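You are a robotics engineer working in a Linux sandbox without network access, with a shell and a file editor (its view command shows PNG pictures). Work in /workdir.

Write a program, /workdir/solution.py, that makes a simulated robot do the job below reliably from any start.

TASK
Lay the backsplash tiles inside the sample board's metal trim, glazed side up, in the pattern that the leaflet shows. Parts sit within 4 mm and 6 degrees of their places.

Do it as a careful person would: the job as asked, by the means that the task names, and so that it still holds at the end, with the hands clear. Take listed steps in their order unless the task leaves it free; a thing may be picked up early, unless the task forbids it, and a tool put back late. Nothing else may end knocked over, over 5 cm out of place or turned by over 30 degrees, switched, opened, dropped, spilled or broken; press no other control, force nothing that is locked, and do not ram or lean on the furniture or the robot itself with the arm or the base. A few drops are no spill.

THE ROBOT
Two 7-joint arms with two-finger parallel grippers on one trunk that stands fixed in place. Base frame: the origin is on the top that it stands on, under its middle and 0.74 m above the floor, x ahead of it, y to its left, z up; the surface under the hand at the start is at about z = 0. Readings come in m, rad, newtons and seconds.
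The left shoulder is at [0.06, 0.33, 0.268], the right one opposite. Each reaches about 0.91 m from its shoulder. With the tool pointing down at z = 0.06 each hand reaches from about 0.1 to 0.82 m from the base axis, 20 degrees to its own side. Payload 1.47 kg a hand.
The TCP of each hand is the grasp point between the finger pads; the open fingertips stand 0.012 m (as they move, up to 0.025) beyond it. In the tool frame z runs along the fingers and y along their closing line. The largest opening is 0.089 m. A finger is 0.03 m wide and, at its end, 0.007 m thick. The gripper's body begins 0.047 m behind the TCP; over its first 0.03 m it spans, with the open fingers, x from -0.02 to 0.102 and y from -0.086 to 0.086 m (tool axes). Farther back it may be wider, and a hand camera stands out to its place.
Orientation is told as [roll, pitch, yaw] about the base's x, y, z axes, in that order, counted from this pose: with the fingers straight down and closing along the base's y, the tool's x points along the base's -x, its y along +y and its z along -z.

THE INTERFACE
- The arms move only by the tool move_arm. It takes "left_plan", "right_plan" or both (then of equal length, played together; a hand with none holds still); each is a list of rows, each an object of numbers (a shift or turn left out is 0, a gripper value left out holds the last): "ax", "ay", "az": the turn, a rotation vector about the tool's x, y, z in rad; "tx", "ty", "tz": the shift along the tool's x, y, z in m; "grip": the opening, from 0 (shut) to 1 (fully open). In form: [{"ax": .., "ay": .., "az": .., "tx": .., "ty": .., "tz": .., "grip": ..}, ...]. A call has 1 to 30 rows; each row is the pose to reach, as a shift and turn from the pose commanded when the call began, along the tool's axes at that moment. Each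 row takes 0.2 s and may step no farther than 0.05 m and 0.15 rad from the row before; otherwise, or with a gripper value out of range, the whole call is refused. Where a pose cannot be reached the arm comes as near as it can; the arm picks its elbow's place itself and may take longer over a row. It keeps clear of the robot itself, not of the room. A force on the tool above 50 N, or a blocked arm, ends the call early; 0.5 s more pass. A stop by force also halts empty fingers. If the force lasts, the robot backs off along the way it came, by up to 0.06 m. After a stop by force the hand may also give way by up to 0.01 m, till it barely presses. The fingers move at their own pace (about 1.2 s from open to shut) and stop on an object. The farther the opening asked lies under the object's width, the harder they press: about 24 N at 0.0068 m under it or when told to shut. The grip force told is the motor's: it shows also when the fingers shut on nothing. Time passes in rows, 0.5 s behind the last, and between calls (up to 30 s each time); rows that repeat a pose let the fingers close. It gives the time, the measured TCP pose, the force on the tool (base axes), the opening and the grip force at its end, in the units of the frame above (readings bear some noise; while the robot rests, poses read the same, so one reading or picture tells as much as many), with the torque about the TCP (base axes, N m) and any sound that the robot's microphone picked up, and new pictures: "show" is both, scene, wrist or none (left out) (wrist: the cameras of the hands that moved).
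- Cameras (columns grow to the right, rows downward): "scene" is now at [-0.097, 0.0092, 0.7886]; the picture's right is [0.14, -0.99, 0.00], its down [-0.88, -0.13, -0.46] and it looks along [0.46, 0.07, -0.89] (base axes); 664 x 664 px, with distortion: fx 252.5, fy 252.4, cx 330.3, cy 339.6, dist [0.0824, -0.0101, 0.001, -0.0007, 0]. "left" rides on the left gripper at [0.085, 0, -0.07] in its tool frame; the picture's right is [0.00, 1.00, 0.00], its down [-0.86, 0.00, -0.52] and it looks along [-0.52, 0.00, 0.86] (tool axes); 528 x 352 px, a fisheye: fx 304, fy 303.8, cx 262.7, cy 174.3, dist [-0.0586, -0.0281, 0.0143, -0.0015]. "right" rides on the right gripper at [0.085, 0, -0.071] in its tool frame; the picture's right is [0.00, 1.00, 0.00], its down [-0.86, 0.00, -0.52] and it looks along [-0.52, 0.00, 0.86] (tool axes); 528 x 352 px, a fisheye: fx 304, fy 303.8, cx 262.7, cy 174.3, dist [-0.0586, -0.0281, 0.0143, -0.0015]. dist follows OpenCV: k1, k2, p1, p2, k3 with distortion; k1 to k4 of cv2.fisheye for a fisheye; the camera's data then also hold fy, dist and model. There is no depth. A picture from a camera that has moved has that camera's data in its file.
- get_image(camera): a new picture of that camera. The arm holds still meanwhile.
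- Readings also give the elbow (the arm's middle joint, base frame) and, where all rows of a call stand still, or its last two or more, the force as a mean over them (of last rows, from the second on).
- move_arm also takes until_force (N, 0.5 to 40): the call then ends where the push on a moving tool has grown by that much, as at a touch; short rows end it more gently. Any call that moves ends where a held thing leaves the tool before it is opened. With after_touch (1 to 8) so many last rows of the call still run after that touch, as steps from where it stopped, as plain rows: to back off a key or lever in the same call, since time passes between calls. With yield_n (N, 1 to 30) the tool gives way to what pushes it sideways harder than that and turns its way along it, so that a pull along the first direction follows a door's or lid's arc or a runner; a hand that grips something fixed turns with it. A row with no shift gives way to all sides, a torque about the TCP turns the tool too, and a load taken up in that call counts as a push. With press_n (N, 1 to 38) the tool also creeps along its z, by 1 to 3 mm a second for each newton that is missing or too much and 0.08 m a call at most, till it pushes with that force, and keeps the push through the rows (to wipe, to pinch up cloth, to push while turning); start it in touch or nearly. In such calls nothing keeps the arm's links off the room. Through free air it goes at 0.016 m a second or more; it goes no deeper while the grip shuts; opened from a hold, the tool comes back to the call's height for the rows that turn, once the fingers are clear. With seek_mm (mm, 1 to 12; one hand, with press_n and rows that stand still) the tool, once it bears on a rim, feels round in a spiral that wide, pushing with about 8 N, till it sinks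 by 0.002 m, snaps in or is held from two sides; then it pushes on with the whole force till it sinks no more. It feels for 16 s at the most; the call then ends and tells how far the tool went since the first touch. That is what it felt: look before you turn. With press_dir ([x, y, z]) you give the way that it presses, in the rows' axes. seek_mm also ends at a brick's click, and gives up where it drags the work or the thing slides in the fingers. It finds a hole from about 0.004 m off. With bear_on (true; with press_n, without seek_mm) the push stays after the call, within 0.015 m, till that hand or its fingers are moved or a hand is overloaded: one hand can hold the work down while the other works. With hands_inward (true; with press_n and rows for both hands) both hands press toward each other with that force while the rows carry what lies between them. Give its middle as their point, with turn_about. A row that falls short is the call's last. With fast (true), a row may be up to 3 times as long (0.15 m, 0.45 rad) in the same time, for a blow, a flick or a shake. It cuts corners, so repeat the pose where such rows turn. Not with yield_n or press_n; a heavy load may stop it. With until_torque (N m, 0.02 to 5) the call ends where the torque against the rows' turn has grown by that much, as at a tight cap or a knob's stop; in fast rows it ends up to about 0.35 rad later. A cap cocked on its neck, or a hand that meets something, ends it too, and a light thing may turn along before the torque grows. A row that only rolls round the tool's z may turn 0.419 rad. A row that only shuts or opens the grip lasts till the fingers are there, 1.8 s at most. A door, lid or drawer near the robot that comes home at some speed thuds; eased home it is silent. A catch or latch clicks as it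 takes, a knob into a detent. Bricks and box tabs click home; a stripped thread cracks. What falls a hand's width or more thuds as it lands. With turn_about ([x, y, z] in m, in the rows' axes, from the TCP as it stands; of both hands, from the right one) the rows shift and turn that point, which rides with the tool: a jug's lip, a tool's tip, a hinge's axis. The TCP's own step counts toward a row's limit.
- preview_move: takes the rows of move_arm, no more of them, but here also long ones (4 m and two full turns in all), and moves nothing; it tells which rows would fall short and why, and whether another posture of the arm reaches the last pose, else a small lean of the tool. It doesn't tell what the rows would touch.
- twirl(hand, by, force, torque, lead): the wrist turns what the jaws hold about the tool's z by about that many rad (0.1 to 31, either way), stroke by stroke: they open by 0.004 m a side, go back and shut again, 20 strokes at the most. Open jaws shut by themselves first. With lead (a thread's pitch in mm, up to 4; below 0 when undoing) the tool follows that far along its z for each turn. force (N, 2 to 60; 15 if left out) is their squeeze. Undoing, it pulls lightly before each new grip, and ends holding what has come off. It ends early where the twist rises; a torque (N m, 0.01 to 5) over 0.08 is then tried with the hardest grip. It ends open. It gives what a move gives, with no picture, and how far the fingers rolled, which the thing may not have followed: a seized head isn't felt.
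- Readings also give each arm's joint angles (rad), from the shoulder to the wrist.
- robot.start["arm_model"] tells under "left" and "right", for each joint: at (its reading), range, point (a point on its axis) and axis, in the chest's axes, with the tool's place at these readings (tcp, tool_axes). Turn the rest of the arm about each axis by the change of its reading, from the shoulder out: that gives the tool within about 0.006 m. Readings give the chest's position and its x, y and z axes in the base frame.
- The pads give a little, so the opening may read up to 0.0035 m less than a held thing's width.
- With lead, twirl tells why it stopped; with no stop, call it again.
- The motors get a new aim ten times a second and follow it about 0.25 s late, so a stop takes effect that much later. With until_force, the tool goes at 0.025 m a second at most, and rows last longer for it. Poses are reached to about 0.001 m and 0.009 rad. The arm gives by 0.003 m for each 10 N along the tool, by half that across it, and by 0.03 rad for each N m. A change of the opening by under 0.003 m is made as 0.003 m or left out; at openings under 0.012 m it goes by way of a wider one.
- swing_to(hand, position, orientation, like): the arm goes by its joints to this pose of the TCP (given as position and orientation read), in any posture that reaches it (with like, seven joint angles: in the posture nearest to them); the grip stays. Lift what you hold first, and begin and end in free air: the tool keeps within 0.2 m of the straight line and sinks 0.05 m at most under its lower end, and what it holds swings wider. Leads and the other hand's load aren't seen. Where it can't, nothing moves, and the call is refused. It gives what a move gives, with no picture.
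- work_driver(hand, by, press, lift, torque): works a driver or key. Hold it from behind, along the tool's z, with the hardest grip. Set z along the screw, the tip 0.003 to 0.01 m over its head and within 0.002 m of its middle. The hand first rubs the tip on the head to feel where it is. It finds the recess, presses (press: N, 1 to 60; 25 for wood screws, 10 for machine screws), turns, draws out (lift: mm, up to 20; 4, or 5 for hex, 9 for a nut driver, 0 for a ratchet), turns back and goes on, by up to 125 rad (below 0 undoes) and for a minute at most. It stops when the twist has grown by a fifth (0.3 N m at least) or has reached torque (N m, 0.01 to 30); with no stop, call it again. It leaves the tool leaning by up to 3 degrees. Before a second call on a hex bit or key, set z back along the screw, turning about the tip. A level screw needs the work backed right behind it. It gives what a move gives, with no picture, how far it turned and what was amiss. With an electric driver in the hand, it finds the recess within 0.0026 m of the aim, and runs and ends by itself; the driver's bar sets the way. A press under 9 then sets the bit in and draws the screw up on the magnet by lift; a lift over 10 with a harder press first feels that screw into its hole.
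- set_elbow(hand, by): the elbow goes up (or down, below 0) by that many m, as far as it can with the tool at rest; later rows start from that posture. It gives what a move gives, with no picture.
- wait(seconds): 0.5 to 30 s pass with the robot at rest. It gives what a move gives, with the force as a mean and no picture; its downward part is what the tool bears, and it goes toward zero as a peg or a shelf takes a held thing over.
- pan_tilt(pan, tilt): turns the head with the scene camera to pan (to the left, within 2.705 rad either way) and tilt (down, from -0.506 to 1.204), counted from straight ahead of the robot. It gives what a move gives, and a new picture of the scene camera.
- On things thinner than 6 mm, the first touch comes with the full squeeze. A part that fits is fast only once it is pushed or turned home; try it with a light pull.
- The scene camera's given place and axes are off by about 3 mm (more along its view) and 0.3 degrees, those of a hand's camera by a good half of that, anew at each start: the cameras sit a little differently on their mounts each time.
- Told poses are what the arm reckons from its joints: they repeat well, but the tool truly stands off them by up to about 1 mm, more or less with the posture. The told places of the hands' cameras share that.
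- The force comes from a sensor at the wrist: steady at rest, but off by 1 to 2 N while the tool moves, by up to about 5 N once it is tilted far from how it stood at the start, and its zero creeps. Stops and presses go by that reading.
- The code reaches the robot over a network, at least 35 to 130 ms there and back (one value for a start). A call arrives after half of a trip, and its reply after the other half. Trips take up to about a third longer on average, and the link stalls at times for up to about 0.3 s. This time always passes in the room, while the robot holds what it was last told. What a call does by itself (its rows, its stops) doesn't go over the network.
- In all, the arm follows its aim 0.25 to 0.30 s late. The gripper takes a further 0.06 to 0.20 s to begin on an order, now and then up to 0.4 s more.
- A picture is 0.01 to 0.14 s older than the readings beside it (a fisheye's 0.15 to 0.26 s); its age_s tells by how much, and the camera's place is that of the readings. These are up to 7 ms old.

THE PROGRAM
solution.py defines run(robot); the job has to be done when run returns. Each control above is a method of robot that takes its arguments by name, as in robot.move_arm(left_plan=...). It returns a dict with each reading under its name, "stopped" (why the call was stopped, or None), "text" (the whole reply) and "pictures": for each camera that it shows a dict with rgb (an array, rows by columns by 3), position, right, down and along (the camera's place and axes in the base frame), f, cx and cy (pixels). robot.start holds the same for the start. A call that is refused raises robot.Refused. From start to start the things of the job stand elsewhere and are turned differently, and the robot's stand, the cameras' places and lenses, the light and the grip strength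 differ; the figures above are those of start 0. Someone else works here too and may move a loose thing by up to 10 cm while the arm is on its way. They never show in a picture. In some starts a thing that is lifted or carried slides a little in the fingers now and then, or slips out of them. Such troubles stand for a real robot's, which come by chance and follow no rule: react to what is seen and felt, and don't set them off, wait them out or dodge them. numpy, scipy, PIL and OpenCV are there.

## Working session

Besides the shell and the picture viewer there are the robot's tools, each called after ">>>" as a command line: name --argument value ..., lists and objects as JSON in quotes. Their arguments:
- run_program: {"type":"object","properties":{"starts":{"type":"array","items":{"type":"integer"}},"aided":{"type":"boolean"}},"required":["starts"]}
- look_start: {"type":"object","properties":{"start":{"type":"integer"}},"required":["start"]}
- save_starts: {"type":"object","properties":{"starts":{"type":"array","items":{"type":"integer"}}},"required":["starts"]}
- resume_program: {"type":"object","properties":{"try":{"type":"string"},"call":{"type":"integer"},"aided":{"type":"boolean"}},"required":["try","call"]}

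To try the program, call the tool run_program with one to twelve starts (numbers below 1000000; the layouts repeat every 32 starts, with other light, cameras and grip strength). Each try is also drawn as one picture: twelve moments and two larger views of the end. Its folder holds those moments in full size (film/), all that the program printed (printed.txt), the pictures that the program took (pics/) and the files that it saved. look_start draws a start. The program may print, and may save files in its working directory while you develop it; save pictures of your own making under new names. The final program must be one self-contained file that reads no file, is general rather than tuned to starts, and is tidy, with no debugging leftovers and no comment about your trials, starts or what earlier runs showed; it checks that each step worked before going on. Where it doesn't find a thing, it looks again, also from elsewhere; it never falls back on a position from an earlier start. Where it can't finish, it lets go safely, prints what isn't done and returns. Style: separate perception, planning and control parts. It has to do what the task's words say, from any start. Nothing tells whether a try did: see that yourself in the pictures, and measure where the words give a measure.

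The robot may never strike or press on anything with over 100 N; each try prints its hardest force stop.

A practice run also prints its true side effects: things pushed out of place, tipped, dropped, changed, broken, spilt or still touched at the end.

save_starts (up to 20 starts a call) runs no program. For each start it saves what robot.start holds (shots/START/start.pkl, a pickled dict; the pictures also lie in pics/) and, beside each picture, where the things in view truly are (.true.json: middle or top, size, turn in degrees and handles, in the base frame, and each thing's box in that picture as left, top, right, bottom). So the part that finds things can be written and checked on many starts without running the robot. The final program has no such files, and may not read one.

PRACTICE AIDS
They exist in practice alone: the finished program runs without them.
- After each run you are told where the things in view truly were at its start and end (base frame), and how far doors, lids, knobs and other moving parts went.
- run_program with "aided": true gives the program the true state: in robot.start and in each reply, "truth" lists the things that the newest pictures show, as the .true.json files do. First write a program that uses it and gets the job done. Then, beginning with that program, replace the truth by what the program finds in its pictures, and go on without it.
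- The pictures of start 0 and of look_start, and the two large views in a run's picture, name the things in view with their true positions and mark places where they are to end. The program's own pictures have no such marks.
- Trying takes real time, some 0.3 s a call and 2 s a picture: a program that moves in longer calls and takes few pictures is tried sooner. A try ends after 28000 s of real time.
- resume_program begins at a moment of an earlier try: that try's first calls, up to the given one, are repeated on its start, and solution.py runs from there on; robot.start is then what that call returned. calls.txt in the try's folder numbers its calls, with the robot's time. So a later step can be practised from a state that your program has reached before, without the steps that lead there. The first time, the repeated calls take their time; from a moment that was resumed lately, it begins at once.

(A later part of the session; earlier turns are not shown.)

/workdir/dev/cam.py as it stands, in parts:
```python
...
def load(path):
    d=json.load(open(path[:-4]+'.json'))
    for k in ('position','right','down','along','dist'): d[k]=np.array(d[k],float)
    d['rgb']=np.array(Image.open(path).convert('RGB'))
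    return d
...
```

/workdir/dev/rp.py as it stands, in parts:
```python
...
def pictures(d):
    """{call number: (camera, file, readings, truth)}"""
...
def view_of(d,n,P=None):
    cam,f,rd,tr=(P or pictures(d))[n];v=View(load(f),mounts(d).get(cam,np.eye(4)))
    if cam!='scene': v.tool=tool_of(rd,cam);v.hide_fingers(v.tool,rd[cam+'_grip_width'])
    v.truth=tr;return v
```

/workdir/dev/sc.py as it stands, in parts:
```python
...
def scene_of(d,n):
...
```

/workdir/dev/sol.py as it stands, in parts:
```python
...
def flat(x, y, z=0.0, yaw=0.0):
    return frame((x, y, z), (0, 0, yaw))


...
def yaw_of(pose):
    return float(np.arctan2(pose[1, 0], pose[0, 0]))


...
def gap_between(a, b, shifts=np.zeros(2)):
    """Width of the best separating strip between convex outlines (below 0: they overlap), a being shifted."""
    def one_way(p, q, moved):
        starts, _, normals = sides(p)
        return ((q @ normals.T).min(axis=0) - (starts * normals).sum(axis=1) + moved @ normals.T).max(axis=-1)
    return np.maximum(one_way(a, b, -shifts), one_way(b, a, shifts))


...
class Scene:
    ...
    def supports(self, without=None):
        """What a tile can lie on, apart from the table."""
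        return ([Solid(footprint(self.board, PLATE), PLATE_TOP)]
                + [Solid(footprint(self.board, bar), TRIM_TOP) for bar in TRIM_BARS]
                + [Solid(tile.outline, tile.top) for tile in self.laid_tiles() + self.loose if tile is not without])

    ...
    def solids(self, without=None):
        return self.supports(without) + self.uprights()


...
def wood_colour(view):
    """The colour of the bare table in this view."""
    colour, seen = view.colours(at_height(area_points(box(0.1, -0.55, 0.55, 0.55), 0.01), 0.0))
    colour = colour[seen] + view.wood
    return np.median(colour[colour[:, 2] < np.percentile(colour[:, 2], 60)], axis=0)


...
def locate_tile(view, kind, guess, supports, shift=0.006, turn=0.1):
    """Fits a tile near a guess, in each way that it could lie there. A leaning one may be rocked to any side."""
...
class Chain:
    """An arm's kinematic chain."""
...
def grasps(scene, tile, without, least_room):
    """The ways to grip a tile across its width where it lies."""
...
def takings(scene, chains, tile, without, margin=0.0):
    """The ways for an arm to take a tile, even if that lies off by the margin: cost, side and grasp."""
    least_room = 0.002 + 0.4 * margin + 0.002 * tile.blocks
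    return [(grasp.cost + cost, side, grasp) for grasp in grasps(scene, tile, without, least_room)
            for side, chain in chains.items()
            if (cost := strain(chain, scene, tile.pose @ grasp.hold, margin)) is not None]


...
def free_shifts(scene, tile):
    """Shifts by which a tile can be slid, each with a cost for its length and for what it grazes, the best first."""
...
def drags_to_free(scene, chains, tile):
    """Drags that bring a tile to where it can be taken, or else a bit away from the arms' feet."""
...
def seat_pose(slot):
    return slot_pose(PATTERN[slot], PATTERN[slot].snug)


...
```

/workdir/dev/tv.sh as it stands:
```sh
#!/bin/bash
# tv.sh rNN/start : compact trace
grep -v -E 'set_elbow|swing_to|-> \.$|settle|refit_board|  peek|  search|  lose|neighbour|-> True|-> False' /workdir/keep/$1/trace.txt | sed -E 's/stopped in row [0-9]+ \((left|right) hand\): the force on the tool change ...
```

View /workdir/runs/030_start68/film.png

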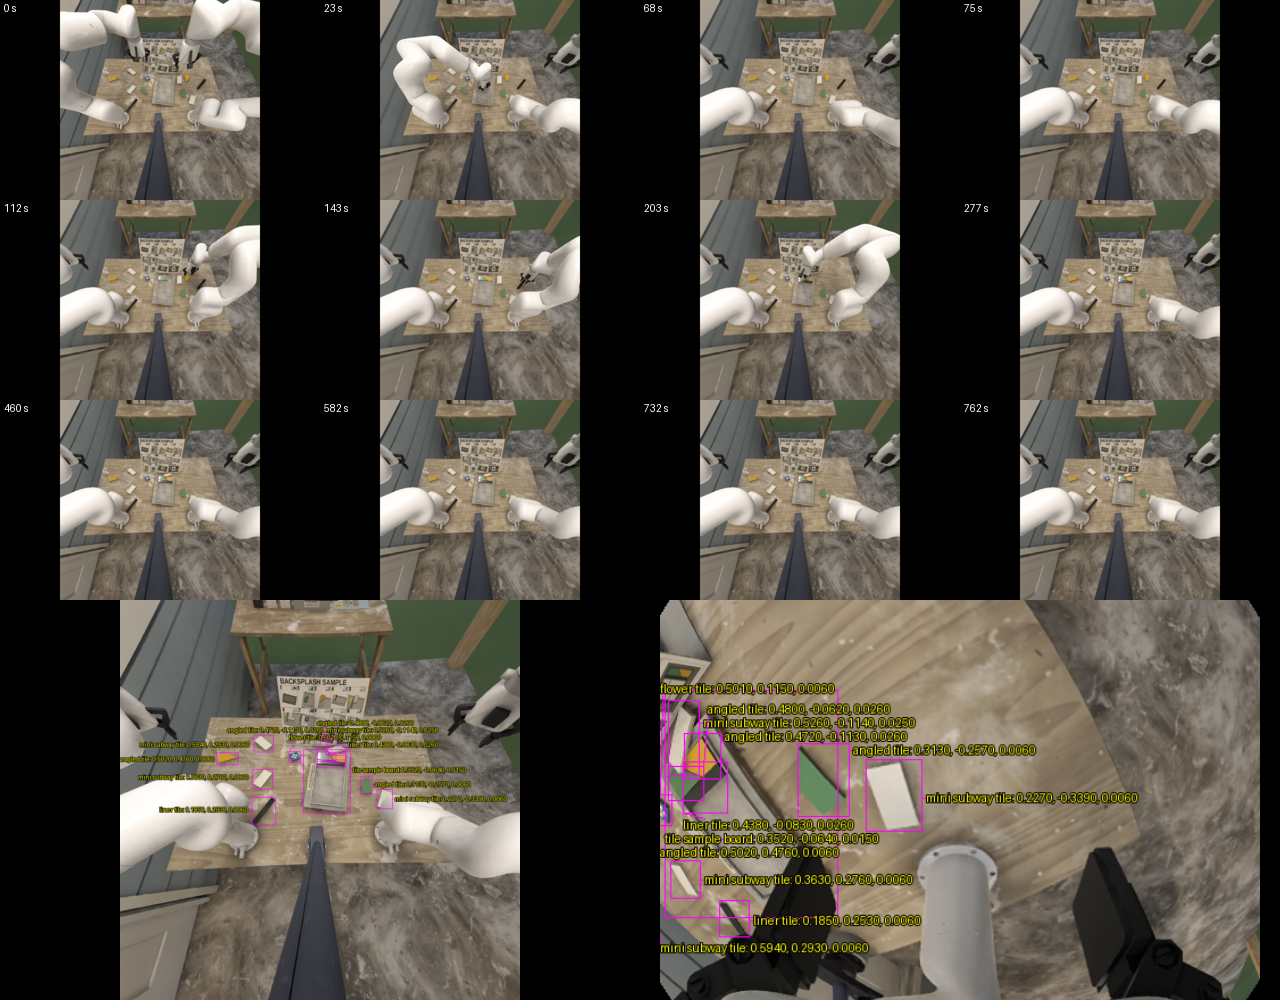

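```bash
cd /workdir; dev/tv.sh r30/64 220 | grep -v 'picture' | awk '/^advance 7/{c++} c>=1' | head -120
```

```text
advance 7
 carry right Carry right white(232.9 309.4 12.0 | 53.58 t0.0)q0.87 hold(0.0 -24.0 18.6 | 90.00 t0.0) o0.063 c0.36 to(227.6 66.6 32.0 | -1.89 t0.0) slot 7
  pick right white(232.9 309.4 12.0 | 53.58 t0.0)q0.87 [(0.0 -24.0 18.6 | 90.00 t0.0), 0.063, 0.36]
   update white (232.9 309.4 12.0 | 53.58 t0.0) -> white(232.0 309.0 12.0 | 53.75 t0.0)q0.81 on board 
  -> (23.6 -0.0 18.8 | 90.00 t0.0)
  insert right white(232.0 309.0 12.0 | 53.75 t0.0)q0.87 (23.6 -0.0 18.8 | 90.00 t0.0) 7
   refit_held . white (229.1 65.7 58.7 | -1.79 t0.3) -> (229.2 65.4 58.6 | -1.67 t0.3)
   DROP at slot 7 white [-1.9 -0.1]
  -> [(23.6 -0.0 18.8 | 90.00 t0.0), False]
  put_away right white(232.0 309.0 12.0 | 53.75 t0.0)q0.87 (23.6 -0.0 18.8 | 90.00 t0.0) [(232.0 309.0 12.0 | 53.75 t0.0)]
     choose_tiles  -> [white(226.4 68.6 32.0 | 175.26 t0.0)q0.93]
advance 7
 drag left Drag left white(226.4 68.6 32.0 | 175.26 t0.0)q0.93 touch(226.2 67.1 56.4 | 32.26 t0.0) by [ 0.0018 -0.0008]
  #280 stop: touch [0.2262, 0.0665, 0.0568] F [0.1, -0.6, 0.0] w 0.0 []
  #281 stop: None [0.2271, 0.0661, 0.0568] F [-2.6, 1.3, 6.6] w 0.0 []
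  laid 7 -0.5,0.2,-2.7 -> -0.3,0.6,-2.9
advance 8
 carry left Carry left liner(439.8 557.5 12.0 | 43.32 t0.0)q0.96 hold(0.0 0.0 20.7 | -90.00 t0.0) o0.038 c0.00 to(188.6 43.0 32.0 | -1.90 t0.0) slot 8
  pick left liner(439.8 557.5 12.0 | 43.32 t0.0)q0.96 [(0.0 0.0 20.7 | -90.00 t0.0), 0.038, 0.0]
   update liner (439.8 557.5 12.0 | 43.32 t0.0) -> liner(439.6 556.4 12.0 | 43.37 t0.0)q0.70 on board 
   update yellow (536.0 437.7 12.0 | -90.28 t0.0) -> yellow(536.0 437.7 12.0 | -90.28 t0.0)q0.00 on board 
  -> (-0.5 0.0 20.6 | -90.00 t0.0)
  #292 stop: stopped in row 5 (left hand): the held thing left the tool [0.4215, 0.5178, 0.0806] F [0.2, -0.6, -0.1] w 0.0 []
  put_away left liner(439.6 556.4 12.0 | 43.37 t0.0)q0.96 (-0.5 0.0 20.6 | -90.00 t0.0) [(439.6 556.4 12.0 | 43.37 t0.0)]
     choose_tiles  -> [liner(439.3 557.3 12.0 | 45.11 t0.0)q0.63]
     verify liner(439.3 557.3 12.0 | 45.11 t0.0)q0.63
      update liner (439.3 557.3 12.0 | 45.11 t0.0) -> liner(438.8 557.0 12.0 | 45.14 t0.0)q0.81 on board 
advance 8
 carry left Carry left liner(438.8 557.0 12.0 | 45.14 t0.0)q0.63 hold(0.0 0.0 20.7 | 90.00 t0.0) o0.038 c0.00 to(188.6 43.0 32.0 | 178.10 t0.0) slot 8
  pick left liner(438.8 557.0 12.0 | 45.14 t0.0)q0.63 [(0.0 0.0 20.7 | 90.00 t0.0), 0.038, 0.0]
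   update liner (438.8 557.0 12.0 | 45.14 t0.0) -> liner(439.9 558.0 12.0 | 45.24 t0.0)q0.72 on board 
   update yellow (536.0 437.7 12.0 | -90.28 t0.0) -> yellow(537.6 436.1 12.0 | -91.70 t0.0)q0.63 on board 
  -> (0.1 0.0 20.8 | 90.00 t0.0)
  insert left liner(439.9 558.0 12.0 | 45.24 t0.0)q0.63 (0.1 0.0 20.8 | 90.00 t0.0) 8
   refit_held . liner (189.9 43.7 58.7 | 178.29 t0.3) -> (189.9 41.8 58.2 | 178.14 t0.3)
   entry [3.9 0. ] after []
  -> [(2.0 -0.0 21.3 | 90.15 t0.0), True]
  seat left liner(439.9 558.0 12.0 | 45.24 t0.0)q0.63 (2.0 -0.0 21.3 | 90.15 t0.0) 8
   refit_held . liner (183.8 43.8 37.3 | 178.26 t0.1) -> (184.6 44.9 37.0 | 178.35 t0.1)
   #323 stop: touch [0.1894, 0.043, 0.0569] F [0.3, -0.7, -0.1] w 0.0 []
   laid 8 -1.6,-0.5,0.1 -> -1.6,-0.5,-0.6
advance 9
 carry left Carry left yellow(537.6 436.1 12.0 | -91.70 t0.0)q0.91 hold(0.0 -16.0 18.6 | 90.00 t0.0) o0.063 c0.00 to(151.8 69.9 32.0 | 178.17 t0.0) slot 9
  pick left yellow(537.6 436.1 12.0 | -91.70 t0.0)q0.91 [(0.0 -16.0 18.6 | 90.00 t0.0), 0.063, 0.0]
   update yellow (537.6 436.1 12.0 | -91.70 t0.0) -> yellow(535.6 436.6 12.0 | -91.45 t0.0)q0.80 on board 
  -> (16.1 -0.0 18.9 | 90.00 t0.0)
  DROP yellow (436.5 -49.8 59.0 | -100.09 t0.0)
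  put_away left yellow(535.6 436.6 12.0 | -91.45 t0.0)q0.91 (16.1 -0.0 18.9 | 90.00 t0.0) [(535.6 436.6 12.0 | -91.45 t0.0)]
     choose_tiles  -> [yellow(470.2 -25.9 26.6 | -101.84 t21.2)q0.69]
advance 9
 carry right Carry right yellow(470.2 -25.9 26.6 | -101.84 t21.2)q0.69 hold(0.0 -16.0 18.6 | -90.00 t0.0) o0.063 c0.00 to(151.8 69.9 32.0 | 178.17 t0.0) slot 9
  pick right yellow(470.2 -25.9 26.6 | -101.84 t21.2)q0.69 [(0.0 -16.0 18.6 | -90.00 t0.0), 0.063, 0.0]
   update yellow (470.2 -25.9 26.6 | -101.84 t21.2) -> yellow(470.4 -24.2 26.6 | -101.92 t21.4)q0.73 on board 
  -> (-15.5 0.0 18.2 | -90.00 t0.0)
  insert right yellow(470.4 -24.2 26.6 | -101.92 t21.4)q0.69 (-15.5 0.0 18.2 | -90.00 t0.0) 9
   refit_held . yellow (151.6 68.9 59.4 | 178.38 t0.3) -> (151.6 68.6 56.3 | 178.18 t3.6)
   entry [-0.6  1.8] after []
  -> [(-15.8 0.0 21.3 | -89.79 t3.3), True]
  seat right yellow(470.4 -24.2 26.6 | -101.92 t21.4)q0.69 (-15.8 0.0 21.3 | -89.79 t3.3) 9
   refit_held . yellow (151.8 69.4 37.0 | 178.17 t0.3) -> (151.8 70.0 37.1 | 178.17 t0.3)
   #357 stop: touch [0.151, 0.0888, 0.0565] F [0.0, 0.0, 0.3] w 0.0 []
   laid 9 0.7,-0.9,0.1 -> 0.3,-0.8,-0.2
advance 10
 drag left Drag left green(171.6 431.2 12.0 | -72.49 t0.0)q0.79 touch(165.9 431.1 37.1 | 133.64 t24.4) by [0.0364 0.0878]
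  update green (171.6 431.2 12.0 | -72.49 t0.0) -> green(171.0 431.0 12.0 | -71.99 t0.0)q0.76 on board 
  #367 stop: touch [0.1655, 0.4313, 0.0361] F [-0.1, -0.5, 0.2] w 0.0 []
  #368 stop: None [0.1719, 0.4483, 0.0364] F [-0.2, -1.4, 4.2] w 0.0 []
  #369 stop: None [0.1785, 0.4647, 0.0369] F [0.9, 0.2, 3.0] w 0.0 []
  #370 stop: None [0.1836, 0.4801, 0.0369] F [1.9, -0.5, 2.8] w 0.0 []
  #371 stop: None [0.1884, 0.4951, 0.037] F [-0.6, -3.3, 5.5] w 0.0 []
  #372 stop: None [0.196, 0.5134, 0.0371] F [-2.1, -2.3, 7.5] w 0.0 []
  update green (207.6 519.2 12.0 | -71.99 t0.0) -> green(206.3 516.5 12.0 | -69.92 t0.0)q0.75 on board 
advance 10
 carry left Carry left green(206.3 516.5 12.0 | -69.92 t0.0)q0.79 hold(0.0 -16.0 18.6 | -90.00 t0.0) o0.063 c0.00 to(149.6 20.2 32.0 | -1.80 t0.0) slot 10
  pick left green(206.3 516.5 12.0 | -69.92 t0.0)q0.79 [(0.0 -16.0 18.6 | -90.00 t0.0), 0.063, 0.0]
   update green (206.3 516.5 12.0 | -69.92 t0.0) -> green(205.9 517.2 12.0 | -69.88 t0.0)q0.76 on board 
  -> (-15.6 0.0 18.7 | -90.00 t0.0)
  insert left green(205.9 517.2 12.0 | -69.88 t0.0)q0.79 (-15.6 0.0 18.7 | -90.00 t0.0) 10
   refit_held . green (149.7 19.4 58.0 | -1.59 t0.1) -> (149.2 12.9 59.0 | -1.54 t1.1)
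   DROP at slot 10 green [ -6.4 -10.8]
  -> [(-15.6 0.0 18.7 | -90.00 t0.0), False]
  put_away left green(205.9 517.2 12.0 | -69.88 t0.0)q0.79 (-15.6 0.0 18.7 | -90.00 t0.0) [(205.9 517.2 12.0 | -69.88 t0.0)]
     choose_tiles  -> [green(158.7 36.6 44.0 | -2.33 t0.0)q0.85]
advance 10
 drag left Drag left green(158.7 36.6 44.0 | -2.33 t0.0)q0.85 touch(161.2 24.8 68.4 | 18.30 t0.0) by [-0.0081 -0.0181]
  #397 stop: touch [0.1614, 0.0256, 0.0687] F [0.4, -0.1, 0.9] w 0.0 []
  #398 stop: None [0.1535, 0.0055, 0.0653] F [0.6, -0.4, 0.0] w 0.0 []
  #399 stop: None [0.1513, 0.0091, 0.0567] F [-3.0, -0.8, 7.0] w 0.0 []
  laid 10 1.9,-2.3,-0.5 -> None
  laid 10 1.9,-2.3,-0.5 -> -3.4,-4.5,0.0
advance 10
 drag left Drag left green(153.6 22.8 32.0 | -1.83 t0.0)q0.87 touch(156.2 11.0 56.4 | 16.74 t0.0) by [-0.0035 -0.0044]
  #409 stop: touch [0.1566, 0.0112, 0.057] F [0.6, 0.0, 0.2] w 0.0 []
  #410 stop: None [0.1537, 0.0064, 0.0567] F [2.0, 2.4, 6.6] w 0.0 []
  laid 10 -1.0,0.2,0.0 -> -1.0,0.2,0.2
check_board 
 peek [0.3461 0.0381 0.    ] 0.17
 laid 0 -0.6,-0.6,-0.3 -> -0.1,-0.6,-0.2
 laid 1 -0.7,-0.0,-0.1 -> -0.1,-0.2,0.1
 laid 2 -1.1,0.1,0.3 -> -1.1,0.1,0.3
 laid 3 -2.1,0.2,-0.4 -> -2.5,0.3,-0.0
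 laid 4 -2.1,-0.6,-0.2 -> -2.9,-0.6,0.2
 laid 5 -2.3,-0.0,1.3 -> -3.7,1.1,1.1
 peek [0.2764 0.0404 0.    ] 0.14
 laid 5 -2.3,-0.0,1.3 -> -2.2,0.4,-0.1
 peek [0.2065 0.0428 0.    ] 0.17
 laid 6 -1.3,0.7,0.1 -> -3.7,0.6,0.3
 peek [ 0.2497 -0.0091  0.    ] 0.14
 laid 6 -1.3,0.7,0.1 -> -3.1,0.8,0.2
 laid 7 -1.7,0.8,-1.5 -> -3.4,0.4,0.3
 peek [0.2273 0.0665 0.    ] 0.14
 laid 7 -1.7,0.8,-1.5 -> -3.5,1.0,0.4
 laid 8 -1.0,-0.5,-0.3 -> -5.5,-0.5,0.2
 peek [0.1886 0.0441 0.    ] 0.14
 laid 8 -1.0,-0.5,-0.3 -> -5.3,-0.5,0.2
 peek [0.1897 0.0435 0.032 ] 0.14
 update liner (189.7 43.5 32.0 | 177.83 t0.0) -> liner(193.1 41.0 32.0 | 178.94 t0.0)q0.64 on board (83.0 1.8 32.0 | 0.81 t0.0)
 laid 9 0.5,-0.7,-0.2 -> 0.3,-0.8,-0.0
 laid 10 -1.0,0.2,0.1 -> -0.5,0.1,-0.4
advance 7
```

```bash
cd /workdir; cat dev/p3a_paths.py; cat dev/rp.py
```

```text
# ----------------------------------------------------------------------------
# Planning: reach and paths
# ----------------------------------------------------------------------------

NEAREST = 0.205
FARTHEST = 0.72
WRIST_RANGE = 2.85
TRAVEL_HEIGHT = 0.10
SKIMMING_HEIGHT = 0.065
STAGING_RADIUS = 0.23
OTHER_ARM_RADIUS = 0.185
ELBOW_CLEARANCE = 0.15

# Points on the outside of the gripper's body, its camera and the wrist, in the tool's frame.
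HAND = np.vstack([at_height(rim_points(outline, 0.025), z) for outline, z in (
    (box(-0.02, -0.086, 0.02, 0.086), -0.047), (box(0.02, -0.025, 0.104, 0.025), -0.047),
    (box(-0.02, -0.05, 0.02, 0.05), 0.0), (box(-0.045, -0.06, 0.11, 0.06), -0.1),
    (disc((0, 0), 0.065), -0.16), (disc((0, 0), 0.075), -0.22))])


class Chain:
    """An arm's kinematic chain."""

    def __init__(self, model, chest):
        self.angles = np.array(model["at"])
        self.points = np.vstack([model["point"], model["tcp"]]) + chest
        self.axes = np.array(model["axis"])
        self.base = self.points[0, :2]
        self.shoulder = np.append(self.base, self.points[1, 2])
        self.side = np.sign(self.base[1])
        self.housing = -0.055 * self.side * self.axes[1]
        self.upper_arm, self.forearm = np.linalg.norm(np.diff(self.points[[1, 3, 5]], axis=0), axis=1)
        self.hand_length = abs((self.points[-1] - self.points[5]) @ self.axes[6])
        self.wrist_offset = np.linalg.norm(np.cross(self.points[-1] - self.points[5], self.axes[6]))

    def links(self, angles):
        """How the foot and each link stand, as motions from where the model has them."""
        motions = [np.eye(4)]
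        for point, axis, change in zip(self.points, self.axes, np.asarray(angles) - self.angles):
            motions.append(motions[-1] @ frame(point, axis / np.linalg.norm(axis) * change) @ frame(-point))
        return motions

    def bones(self, angles):
        """The line through the arm's foot, its joints, the shoulder's housing and the TCP."""
        points = self.points + np.outer(np.arange(len(self.points)) == 1, self.housing)
        return np.array([np.append(self.base, 0.0), *map(apply, self.links(angles), points)])

    def postures(self, angles, poses):
        """The joint angles at each next pose of a path. The arm turns its joints as little as it can."""
        for here, there in zip(poses, poses[1:]):
            twist = np.append((there - here)[:3, 3], here[:3, :3] @ turn_between(here, there))
            for _ in range(2):
                links = self.links(angles)
                points = np.array([*map(apply, links, self.points)])
                axes = np.array([link[:3, :3] @ axis for link, axis in zip(links, self.axes)])
                jacobian = np.hstack([np.cross(axes, points[-1] - points[:-1]), axes])
                angles = angles + jacobian @ np.linalg.solve(jacobian.T @ jacobian + 1e-5 * np.eye(6), twist / 2)
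            yield angles

    def raised_elbow(self, tool):
        """The point of the table under the elbow when that is at its highest."""
        flange = tool[:3, 3] - self.hand_length * tool[:3, 2]
        radius, bearing = self.polar(flange)
        out, up = radius - self.wrist_offset, flange[2] - self.shoulder[2]
        span = np.hypot(out, up)
        cosine = (self.upper_arm ** 2 + span ** 2 - self.forearm ** 2) / (2 * self.upper_arm * span)
        reach = self.upper_arm * np.cos(np.arctan2(up, out) + np.arccos(np.clip(cosine, -1, 1)))
        return self.base + reach * np.array([np.cos(bearing), np.sin(bearing)])

    def swivel(self, angles):
        """How far the elbow is turned from its highest place, about the line from the shoulder to the wrist."""
        bones = self.bones(angles)
        wrist, elbow = bones[6] - self.shoulder, bones[4] - self.shoulder
        aside = np.cross((0, 0, 1.0), wrist)
        upward = np.cross(wrist, aside) / np.linalg.norm(wrist)
        return float(np.arctan2(elbow @ aside, elbow @ upward))

    def polar(self, point):
        x, y = point[:2] - self.base
        return float(np.hypot(x, y)), float(np.arctan2(y, x))

    def from_other_arm(self, point):
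        return np.linalg.norm(point[..., :2] - self.base * [1, -1], axis=-1)

    def spin(self, tool):
        """How far the wrist is turned from where the camera faces away from the arm's foot."""
        return wrap(heading_and_lean(tool)[0] - self.polar(tool[:3, 3])[1])

    def pose_at(self, radius, bearing, z, spin=0.0):
        x, y = self.base + radius * np.array([np.cos(bearing), np.sin(bearing)])
        return hand_pose((x, y, z), bearing + spin)

    def pose_over(self, point, z, spin=0.0):
        return self.pose_at(*self.polar(point), z, spin)

    def plain_posture(self, tool):
        sense = np.sign(self.axes[0, 2])
        return [float(sense * self.polar(tool[:3, 3])[1]), 0.0, 0.0, 1.8, 0.0, 1.3, float(-sense * self.spin(tool))]

    def reaches(self, tool, margin=0.0):
        return (NEAREST + margin < self.polar(tool[:3, 3])[0] < FARTHEST - margin
                and self.from_other_arm(tool[:3, 3]) > OTHER_ARM_RADIUS + margin
                and abs(self.spin(tool)) < WRIST_RANGE - 10 * margin)

    def lean_needed(self, point):
        """How far the hand has to lean away from the arm's foot for its tip to get to a point."""
        short = NEAREST + 0.01 - self.polar(point)[0]
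        return min(0.5, 0.1 + 4.5 * short) if short > 0 else 0.0

    def crossing(self, start, goal, bend=0.0):
        """A path that keeps off the arm's foot, and the wrist off its limit. "bend" draws it inward, or ahead."""
        least = min(0.225, self.polar(start[:3, 3])[0], self.polar(goal[:3, 3])[0])
        poses = []
        for share in np.linspace(0, 1, 17)[1:]:
            bulge = bend * np.sin(np.pi * share) ** 0.5
            point = start[:3, 3] + share * (goal[:3, 3] - start[:3, 3]) + (max(0.0, -bulge), 0, 0)
            radius, bearing = self.polar(point)
            radius = max(least, radius - max(0.0, bulge))
            spin = self.spin(start) + share * (self.spin(goal) - self.spin(start))
            lean = heading_and_lean(start)[1] * (1 - share) + heading_and_lean(goal)[1] * share
            poses.append(hand_pose(self.pose_at(radius, bearing, point[2])[:3, 3], bearing + spin, lean))
        return poses


def raised(pose, z):
    return shifted(pose, (0, 0, max(0.0, z - pose[2, 3])))


def hand_room(scene, tool, body=HAND):
    """How far the hand keeps from the leaflet, the trunk and what stands beyond the table's sides."""
    points = apply(tool, body)
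    x, y, z = apply(inverse(scene.leaflet), points).T
    leaflet = np.max([z * np.sin(LEAFLET_LEAN) - y * np.cos(LEAFLET_LEAN), np.abs(x) - LEAFLET_WIDTH / 2,
                      z - LEAFLET_LENGTH * np.cos(LEAFLET_LEAN), y - LEAFLET_DEPTH], axis=0)
    trunk = np.hypot(*points[:, :2].T) - np.where(points[:, 2] < 0.05, TRUNK_FOOT_RADIUS, TRUNK_RADIUS)
    beyond = 0.15 - outside_by(scene.table, points)
    return float(min(leaflet.min(), trunk.min(), beyond.min()))


def elbow_room(chain, scene, tool):
    """How much room to spare the raised elbow has to the wall, with the hand in this pose."""
    return scene.wall - ELBOW_CLEARANCE - chain.raised_elbow(tool)[1]


def rest_pose(chain, scene):
    """Where a hand waits: out to its side, but less far unless there is known to be room."""
    wide, narrow = (chain.pose_at(0.30, bearing * chain.side, 0.33) for bearing in (0.6, 0.4))
    return wide if scene and hand_room(scene, wide) > 0.02 else narrow


def headroom(solids, tool):
    """How far the gripper's body keeps from the low things under it."""
    points = apply(tool, HAND[HAND[:, 2] < 0])
    return min(np.maximum(outside_by(solid.outline, points), points[:, 2] - solid.top).min() for solid in solids)


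def loaded_hand(kind, held):
    """The hand's points together with those of the tile that it holds."""
    return np.vstack([HAND, apply(held, at_height(rim_points(KINDS[kind].outline, 0.02), -KINDS[kind].height))])


def route(chain, scene, start, goal, height=TRAVEL_HEIGHT, body=HAND):
    """The legs of a free path: up, across and down. None if there is none."""
    def near_foot(pose):
        return chain.polar(pose[:3, 3])[0] < NEAREST - 0.01

    def above(pose, z):
        return raised(pose, SKIMMING_HEIGHT if near_foot(pose) else z)

    def staged(pose, z):
        radius, bearing = chain.polar(pose[:3, 3])
        outward = (STAGING_RADIUS - radius) * near_foot(pose)
        for turn in np.array([0.0, -0.4, -0.8]) * np.sign(bearing):
            way = np.array([np.cos(bearing + turn), np.sin(bearing + turn), 0]) / np.cos(turn / 2)
            stage = shifted(raised(pose, z), outward * way)
            if hand_room(scene, stage, body) > 0.02:
                break
        return stage

    needed = min(0.02, hand_room(scene, start, body), hand_room(scene, goal, body)) - 0.003
    spare = min(0.0, elbow_room(chain, scene, raised(start, height))) - 0.003
    for z, bend in ((height, 0.0), (height, 0.07), (height, -0.07), (height, 0.15), (height + 0.1, 0.15), (0.33, 0.1)):
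        crossing = chain.crossing(staged(start, z), staged(goal, z), bend)
        if all(hand_room(scene, pose, body) > needed and elbow_room(chain, scene, pose) > spare for pose in crossing):
            up, over = above(start, z), above(goal, z)
            legs = [[up], [staged(start, z), *crossing, over], [goal]]
            return legs[int(up[2, 3] < start[2, 3] + 0.003):2 + int(over[2, 3] > goal[2, 3])]
    return None


def lookouts(chain, scene, point, z):
    """Poses from which the hand's camera sees a point of the table well."""
    radius, bearing = chain.polar(point)
    spins = ((0, 0), (0, 1.3), (0, -1.3), (0.03, 2.5), (0.03, -2.5), (0.08, 2.7), (0.08, -2.7))
    for (up, aside), (back, spin) in product(((0, 0), (0.05, 0.08), (0.07, 0), (0.1, 0.16)), spins):
        reach = np.clip(radius - back, STAGING_RADIUS, FARTHEST - 0.04)
        pose = chain.pose_at(reach, bearing - np.sign(bearing) * aside / reach, z + up, spin)
        x, y, depth = apply(inverse(pose), (*point[:2], 0.0)) - HAND_CAMERA
        in_sight = -1.1 < x / depth < -0.1 and abs(y) < 0.8 * depth
        if (in_sight and hand_room(scene, pose) > 0.015 and elbow_room(chain, scene, pose) > 0
                and chain.from_other_arm(pose[:3, 3]) > OTHER_ARM_RADIUS + 0.03):
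            yield pose


def divide(start, legs, step, turn, rest=False):
    """Evenly spaced poses along each leg of a path, no farther apart than the step and the turn."""
    poses = []
    for leg in legs:
        line = [start, *leg]
        lengths = np.cumsum([0.0] + [max(np.linalg.norm(b[:3, 3] - a[:3, 3]) / step,
                                         np.linalg.norm(turn_between(a, b)) / turn, 1e-9)
                                     for a, b in zip(line, leg)])
        marks = np.linspace(0, lengths[-1], int(lengths[-1]) + 2)[1:]
        for place in np.interp(marks, lengths, np.arange(len(line))):
            index = min(int(place), len(leg) - 1)
            poses.append(blend(line[index], line[index + 1], place - index))
        start = leg[-1]
        poses += [start] * rest
    return poses


from tl import *
import re
def pictures(d):
    """{call number: (camera, file, readings, truth)}"""
    L=json.load(open(d+'/log.json'));fs=sorted((f for f in glob.glob(d+'/pics/*.png') if '/000_' not in f),key=lambda f:int(f.split('/')[-1].split('_')[0]))
    rd=dict(pickle.load(open(d+'/start.pkl','rb')));out={};k=0
    for i,c in enumerate(L,1):
        r=c.get('reply',{})
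        if 'left_position' in r or 'right_position' in r: rd={**rd,**r}
        if c['name'] in('get_image','pan_tilt') and 'reply' in c:
            out[i]=(c['args'].get('camera','scene'),fs[k],rd,r.get('truth'));k+=1
    return out
def mounts(d):
    M={};side=None
    for l in open(d+'/trace.txt'):
        if l.startswith('calibrate '): side=l.split()[1]
        m=re.search(r'calibrate_hand.*mount \[(.*?)\]\[(.*?)\]',l)
        if m: M[side]=frame(np.array(m[1].split(),float)/1000,np.radians(np.array(m[2].split(),float)))
    return M
def tool_of(rd,s): return frame(rd[s+'_position'],Rotation.from_euler('xyz',rd[s+'_orientation']).as_matrix()@TOOL_DOWN)
def view_of(d,n,P=None):
    cam,f,rd,tr=(P or pictures(d))[n];v=View(load(f),mounts(d).get(cam,np.eye(4)))
    if cam!='scene': v.tool=tool_of(rd,cam);v.hide_fingers(v.tool,rd[cam+'_grip_width'])
    v.truth=tr;return v
```

```bash
cd /workdir; dev/tv.sh r30/64 220 | grep -v 'picture' | awk '/^check_board/{c++} c>=1' | sed -n '22,70p'; cat dev/p2c_close.py; cat dev/chk.py
```

```text
 update liner (189.7 43.5 32.0 | 177.83 t0.0) -> liner(193.1 41.0 32.0 | 178.94 t0.0)q0.64 on board (83.0 1.8 32.0 | 0.81 t0.0)
 laid 9 0.5,-0.7,-0.2 -> 0.3,-0.8,-0.0
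 laid 10 -1.0,0.2,0.1 -> -0.5,0.1,-0.4
advance 7
 choose_tiles  -> [liner(191.7 43.8 32.0 | 179.51 t0.0)q0.86, white(230.4 68.7 32.0 | 178.15 t0.0)q0.67]
advance 7
 choose_tiles  -> [liner(191.8 43.8 32.0 | 179.74 t0.0)q0.86, white(230.4 68.7 32.0 | 178.16 t0.0)q0.67]
advance 7
 choose_tiles  -> [liner(191.9 43.8 32.0 | 179.71 t0.0)q0.87, white(230.4 68.7 32.0 | 178.20 t0.0)q0.67]
advance 7
 choose_tiles  -> [liner(191.8 43.8 32.0 | 179.74 t0.0)q0.86, white(230.4 68.7 32.0 | 178.13 t0.0)q0.67]
advance 7
 choose_tiles  -> [liner(191.8 43.8 32.0 | 179.75 t0.0)q0.86, white(230.4 68.7 32.0 | 178.19 t0.0)q0.68]
advance 7
 choose_tiles  -> [liner(191.8 43.8 32.0 | 179.74 t0.0)q0.86, white(230.4 68.7 32.0 | 178.20 t0.0)q0.67]
advance 7
 choose_tiles  -> [liner(191.8 43.8 32.0 | 179.70 t0.0)q0.87, white(230.4 68.7 32.0 | 178.16 t0.0)q0.67]
advance 7
 choose_tiles  -> [liner(191.9 43.8 32.0 | 179.72 t0.0)q0.87, white(230.4 68.7 32.0 | 178.13 t0.0)q0.67]
advance 7
 choose_tiles  -> [liner(191.8 43.8 32.0 | 179.74 t0.0)q0.86, white(230.4 68.7 32.0 | 178.19 t0.0)q0.67]
advance 7
 choose_tiles  -> [liner(191.9 43.8 32.0 | 179.73 t0.0)q0.87, white(230.4 68.7 32.0 | 178.18 t0.0)q0.67]
advance 7
 choose_tiles  -> [liner(191.8 43.7 32.0 | 179.72 t0.0)q0.87, white(230.4 68.6 32.0 | 178.21 t0.0)q0.67]
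advance 7
 choose_tiles  -> [liner(191.9 43.8 32.0 | 179.72 t0.0)q0.86, white(230.4 68.7 32.0 | 178.16 t0.0)q0.67]
advance 7
 choose_tiles  -> [liner(191.9 43.8 32.0 | 179.73 t0.0)q0.87, white(230.4 68.7 32.0 | 178.22 t0.0)q0.67]
advance 7
 choose_tiles  -> [liner(191.8 43.7 32.0 | 179.72 t0.0)q0.87, white(230.4 68.7 32.0 | 178.22 t0.0)q0.68]
advance 7
 choose_tiles  -> [liner(191.8 43.8 32.0 | 179.75 t0.0)q0.86, white(230.4 68.7 32.0 | 178.16 t0.0)q0.67]
advance 7
 choose_tiles  -> [liner(191.8 43.8 32.0 | 179.74 t0.0)q0.87, white(230.4 68.7 32.0 | 178.17 t0.0)q0.67]
advance 7
 choose_tiles  -> [liner(191.8 43.8 32.0 | 179.73 t0.0)q0.86, white(230.4 68.7 32.0 | 178.14 t0.0)q0.67]
advance 7
 choose_tiles  -> [liner(191.8 43.8 32.0 | 179.74 t0.0)q0.86, white(230.4 68.7 32.0 | 178.16 t0.0)q0.67]
advance 7
# ----------------------------------------------------------------------------
# Perception: measuring at close range
# ----------------------------------------------------------------------------

MOUNT_PLAY = [0.002] * 3 + [0.003] * 3


def calibrate_hand(views, board):
    """The board's pose and a hand camera's true mount, from views with different turns of the hand."""
    fits = []
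    for pose in board_yaws(board):
        rough = EdgeFitter(views[:1], BOARD_EDGES, pose, planar(0.01, 0.05)).search(planar(0.014, 0.03)).refine()
        fitter = EdgeFitter(views, BOARD_EDGES, rough.pose, planar(0.01, 0.05, 0.0003, 0.0005) + MOUNT_PLAY)
        fits.append(fitter.refine((6, 4, 2.5, 1.5, 1.0, 0.7)))
    return max(fits, key=lambda fit: fit.quality)


def calibrate_head(view, board):
    """The head camera's true mount, from the board at its known place."""
    fitter = EdgeFitter([view], BOARD_EDGES, board, [0] * 6 + [0.003] * 3 + [0.004] * 3)
    return fitter.search([0] * 6 + [0.012, 0.012]).refine().mount


def levelled(pose, z, about=(0.0, 0.0)):
    """The level pose at a height that agrees with this one at a point of its own."""
    return flat(*apply(pose, (*about, 0))[:2], z, yaw_of(pose)) @ flat(-about[0], -about[1])


def refit_board(view, scene, about, others=(), landmarks=False):
    """The board's pose as this view shows it around one of its points, or None if it isn't there.

    "others" are tiles that hide some of it. With "landmarks" the bright laid tiles count as part of it.
    """
    hiding = [tile.corners for tile in others]
    faces = [edge._replace(weight=0.6) for slot, pose in scene.laid.items()
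             if landmarks and PATTERN[slot].kind != "liner" for edge in face_edges(PATTERN[slot].kind, 1, pose)]

    def fitter(shift, turn):
        return EdgeFitter([view], BOARD_EDGES, scene.board, planar(shift, turn, 0.0005, 0.002),
                          hiding + [tile.corners for tile in scene.laid_tiles()]).add([view], faces, hiding)

    fit = fitter(0.0006, 0.002).refine((2.5, 1.5, 1.0, 0.7))
    if fit.quality < 0.6:
        wider = fitter(0.005, 0.03).search(planar(0.008, 0.03)).refine()
        fit = wider if wider.quality > fit.quality + 0.1 else fit
    return levelled(fit.pose, 0.0, about) if fit.quality > 0.42 else None


def refit_laid(view, scene, slot, shift=0.003):
    """A laid tile's pose on the board as this view shows it, or None if it isn't seen there."""
    kind, pose = PATTERN[slot].kind, scene.laid[slot]
    if kind != "liner":
        fitter = EdgeFitter([view], face_edges(kind, 1), scene.board @ pose, planar(0.002, 0.04))
        tile = judge_tile(view, kind, fitter.search(planar(shift, 12 * shift)).refine())
        return inverse(scene.board) @ tile.pose if tile.quality > 0.35 else None
    # A liner is as dark as the joints: only a side that borders on the bare board tells where it lies.
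    bare = [edge for edge in face_edges(kind, -1)[1::2]
            if all(outside_by(outline, apply(pose, (edge.start + edge.end) / 2 - 0.008 * edge.inward)) > 0
                   for outline in scene.laid_outlines(slot))]
    if bare:
        fitter = EdgeFitter([view], bare, scene.board @ pose, (0.002, 0, 0, 0, 0, 0.02))
        fit = fitter.search((shift, 0, 0, 0, 0, 8 * shift)).refine()
        pose = inverse(scene.board) @ fit.pose if fit.quality > 0.4 else None
    return pose if pose is not None and glaze_mark(view, kind, scene.board @ pose) > 0.5 else None


def refit_held(view, kind, expected):
    """The pose of the tile between the fingers, where it can slide and tip, or None if it isn't seen."""
    edges = tile_edges(kind)
    firm = EdgeFitter([view], edges, expected, (0.001, 0.003, 0.0004, 0, 0, 0.006)).search((0.0016, 0.004)).refine()
    centred = expected @ flat((inverse(expected) @ firm.pose)[0, 3], 0)
    fitter = EdgeFitter([view], edges, centred, (0.0007, 0.01, 0.003, 0.08, 0, 0.006))
    slid = fitter.search((0, 0.014, 0.005, 0.2)).refine()
    best = slid if slid.quality > firm.quality + 0.12 else firm
    return best.pose if best.quality > 0.45 else None


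def steadied(kind, known, measured):
    """A held tile's pose as measured anew. A liner's ends show badly: a small slide along it is taken for noise."""
    slide = (inverse(measured) @ known)[1, 3]
    return measured @ flat(0, slide) if kind == "liner" and abs(slide) < 0.0035 else measured


"""chk.py rXX : per run, the leaflet's plan (rectified) beside the finished board (rectified)"""
import sys,os
from sc import *
ims=[]
for s in sorted(os.listdir('../keep/'+sys.argv[1]),key=int):
    d=f'../keep/{sys.argv[1]}/{s}';P=pictures(d);sc=scene_of(d,10**6)
    def rect(v,pose,x0,y0,x1,y1,w,h):
        X,Y=np.meshgrid(np.linspace(x0,x1,w),np.linspace(y1,y0,h));px=v.project(apply(pose,np.dstack([X,Y,0*X]))).astype(np.float32)
        return cv2.remap(v.rgb,px,None,cv2.INTER_CUBIC).clip(0,255).astype(np.uint8)
    n=[k for k in P if P[k][0]=='scene'][2];a=rect(view_of(d,n,P),sc.leaflet@SHEET,-.21,0,.21,.3,300,210)
    last=sorted(P)[-2:];b=[rect(view_of(d,k,P),sc.board@flat(0,0,LAID_TOP),x-.09,-.11,x+.09,.11,172,210) for k,x in zip(last,(-.09,.09))]
    im=np.hstack([a,*b]);cv2.putText(im,s,(4,20),0,0.7,(255,0,0),2);ims.append(im)
save(ims,2)
```

```bash
cd /workdir/dev; cat sc.py; cat > t44.py <<'EOF'
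from sc import *
import time
d='../keep/r30/68';sc=scene_of(d,10**6)
print(sc.board[:3,3],sc.leaflet[:3,3],np.degrees(yaw_of(sc.leaflet)),sc.laid.keys(),sc.table)
st=pickle.load(open(d+'/start.pkl','rb'));ch={s:Chain(st['arm_model'][s],st['chest position']) for s in('left','right')}
sc.feet=[c.base for c in ch.values()]
sc.laid={k:seat_pose(k) for k in range(3)}
P=pictures(d);v=view_of(d,128,P);v.wood=wood_colour(v);sc.loose=[]
t=locate_tile(v,'white',flat(.528,-.114,.03,np.radians(31.6)),sc.supports(),0.009,0.12);print(t)
sc.loose=[t]
print('grasps',len(grasps(sc,t,t,0.002)),'takings',len(takings(sc,ch,t,t)))
fs=free_shifts(sc,t);print('shifts',len(fs),fs[:5])
print(len(drags_to_free(sc,ch,t)))
for w in sc.solids(t): print(round(w.top,3),round(gap_between(t.outline,w.outline),4))
EOF
python3 t44.py
```

```text
"""scene of a run at a call number, parsed from the trace"""
from rp import *
def P4(m): x,y,z,a=map(float,m); return flat(x/1000,y/1000,z/1000,np.radians(a))
PAT=r'\(([-\d.]+) ([-\d.]+) ([-\d.]+) \| ([-\d.]+) t[\d.]+\)'
def scene_of(d,n):
    board=leaf=None;loose=None;laid={};cur=None
    for l in open(d+'/trace.txt'):
        s=l.strip();m=re.match(r'#(\d+)',s)
        if m and int(m[1])>=n: break
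        if s.startswith(('refit_board','calibrate_hand')) and re.search(PAT,s): board=levelled(P4(re.search(PAT,s).groups()),0)
        if s.startswith('find_leaflet') and re.search(PAT,s): leaf=P4(re.search(PAT,s).groups())
        if s.startswith('choose_tiles'): loose=(loose or [])+[Tile(m[0].strip(),P4(m[1:])) for m in re.findall(r'([a-z ]+)'+PAT,s.split('->')[1])]
        if s.startswith(('seat','lose')):
            m=re.search(r'(green|yellow|liner|white|flower)[a-z ]*'+PAT,s);t=min((t for t in loose if t.glaze==m[1]),key=lambda t:distance(t.pose,P4(m.groups()[1:])),default=None)
            if t: loose.remove(t)
            if s.startswith('seat'): k=int(s.split()[-1]);laid[k]=slot_pose(PATTERN[k])
    return Scene(board,leaf,box(-.06,-.62,.78,.62),[np.array([.06,.33]),np.array([.06,-.33])],loose,laid)
def wooded(d,n,P):
    v=view_of(d,n,P);first=min(k for k in P if P[k][0]==P[n][0]);w=view_of(d,first,P);v.wood=wood_colour(w);return v
def area(v,sc):
    reach = 0.1 + v.origin[2] * (0.85 if v.fisheye else 2.0)
    middle = (v.origin + v.pose[:3, 2] * v.origin[2] * 0.7)[:2]
    return box(*np.maximum(middle - reach, sc.table[0]),*np.minimum(middle + reach, sc.table[2]))
[ 0.35 -0.07  0.  ] [ 0.58 -0.04 -0.  ] -93.29 dict_keys([0, 1]) [[-0.06 -0.62]
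 [ 0.78 -0.62]
 [ 0.78  0.62]
 [-0.06  0.62]]
Tile(kind='white', pose=array([[ 0.81, -0.44,  0.39,  0.53],
       [ 0.5 ,  0.86, -0.07, -0.11],
       [-0.31,  0.25,  0.92,  0.03],
       [ 0.  ,  0.  ,  0.  ,  1.  ]]), quality=0.8400555100838184, holds=[], drags=0, blocks=0)
grasps 0 takings 0
shifts 0 []
0
0.02 -0.0387
0.029 0.0414
0.029 0.0327
0.029 -0.0184
0.029 0.2866
0.032 0.0041
0.032 -0.0147
0.032 0.0351
0.032 0.0006
0.032 0.434
0.032 0.5302
0.032 0.4266
```

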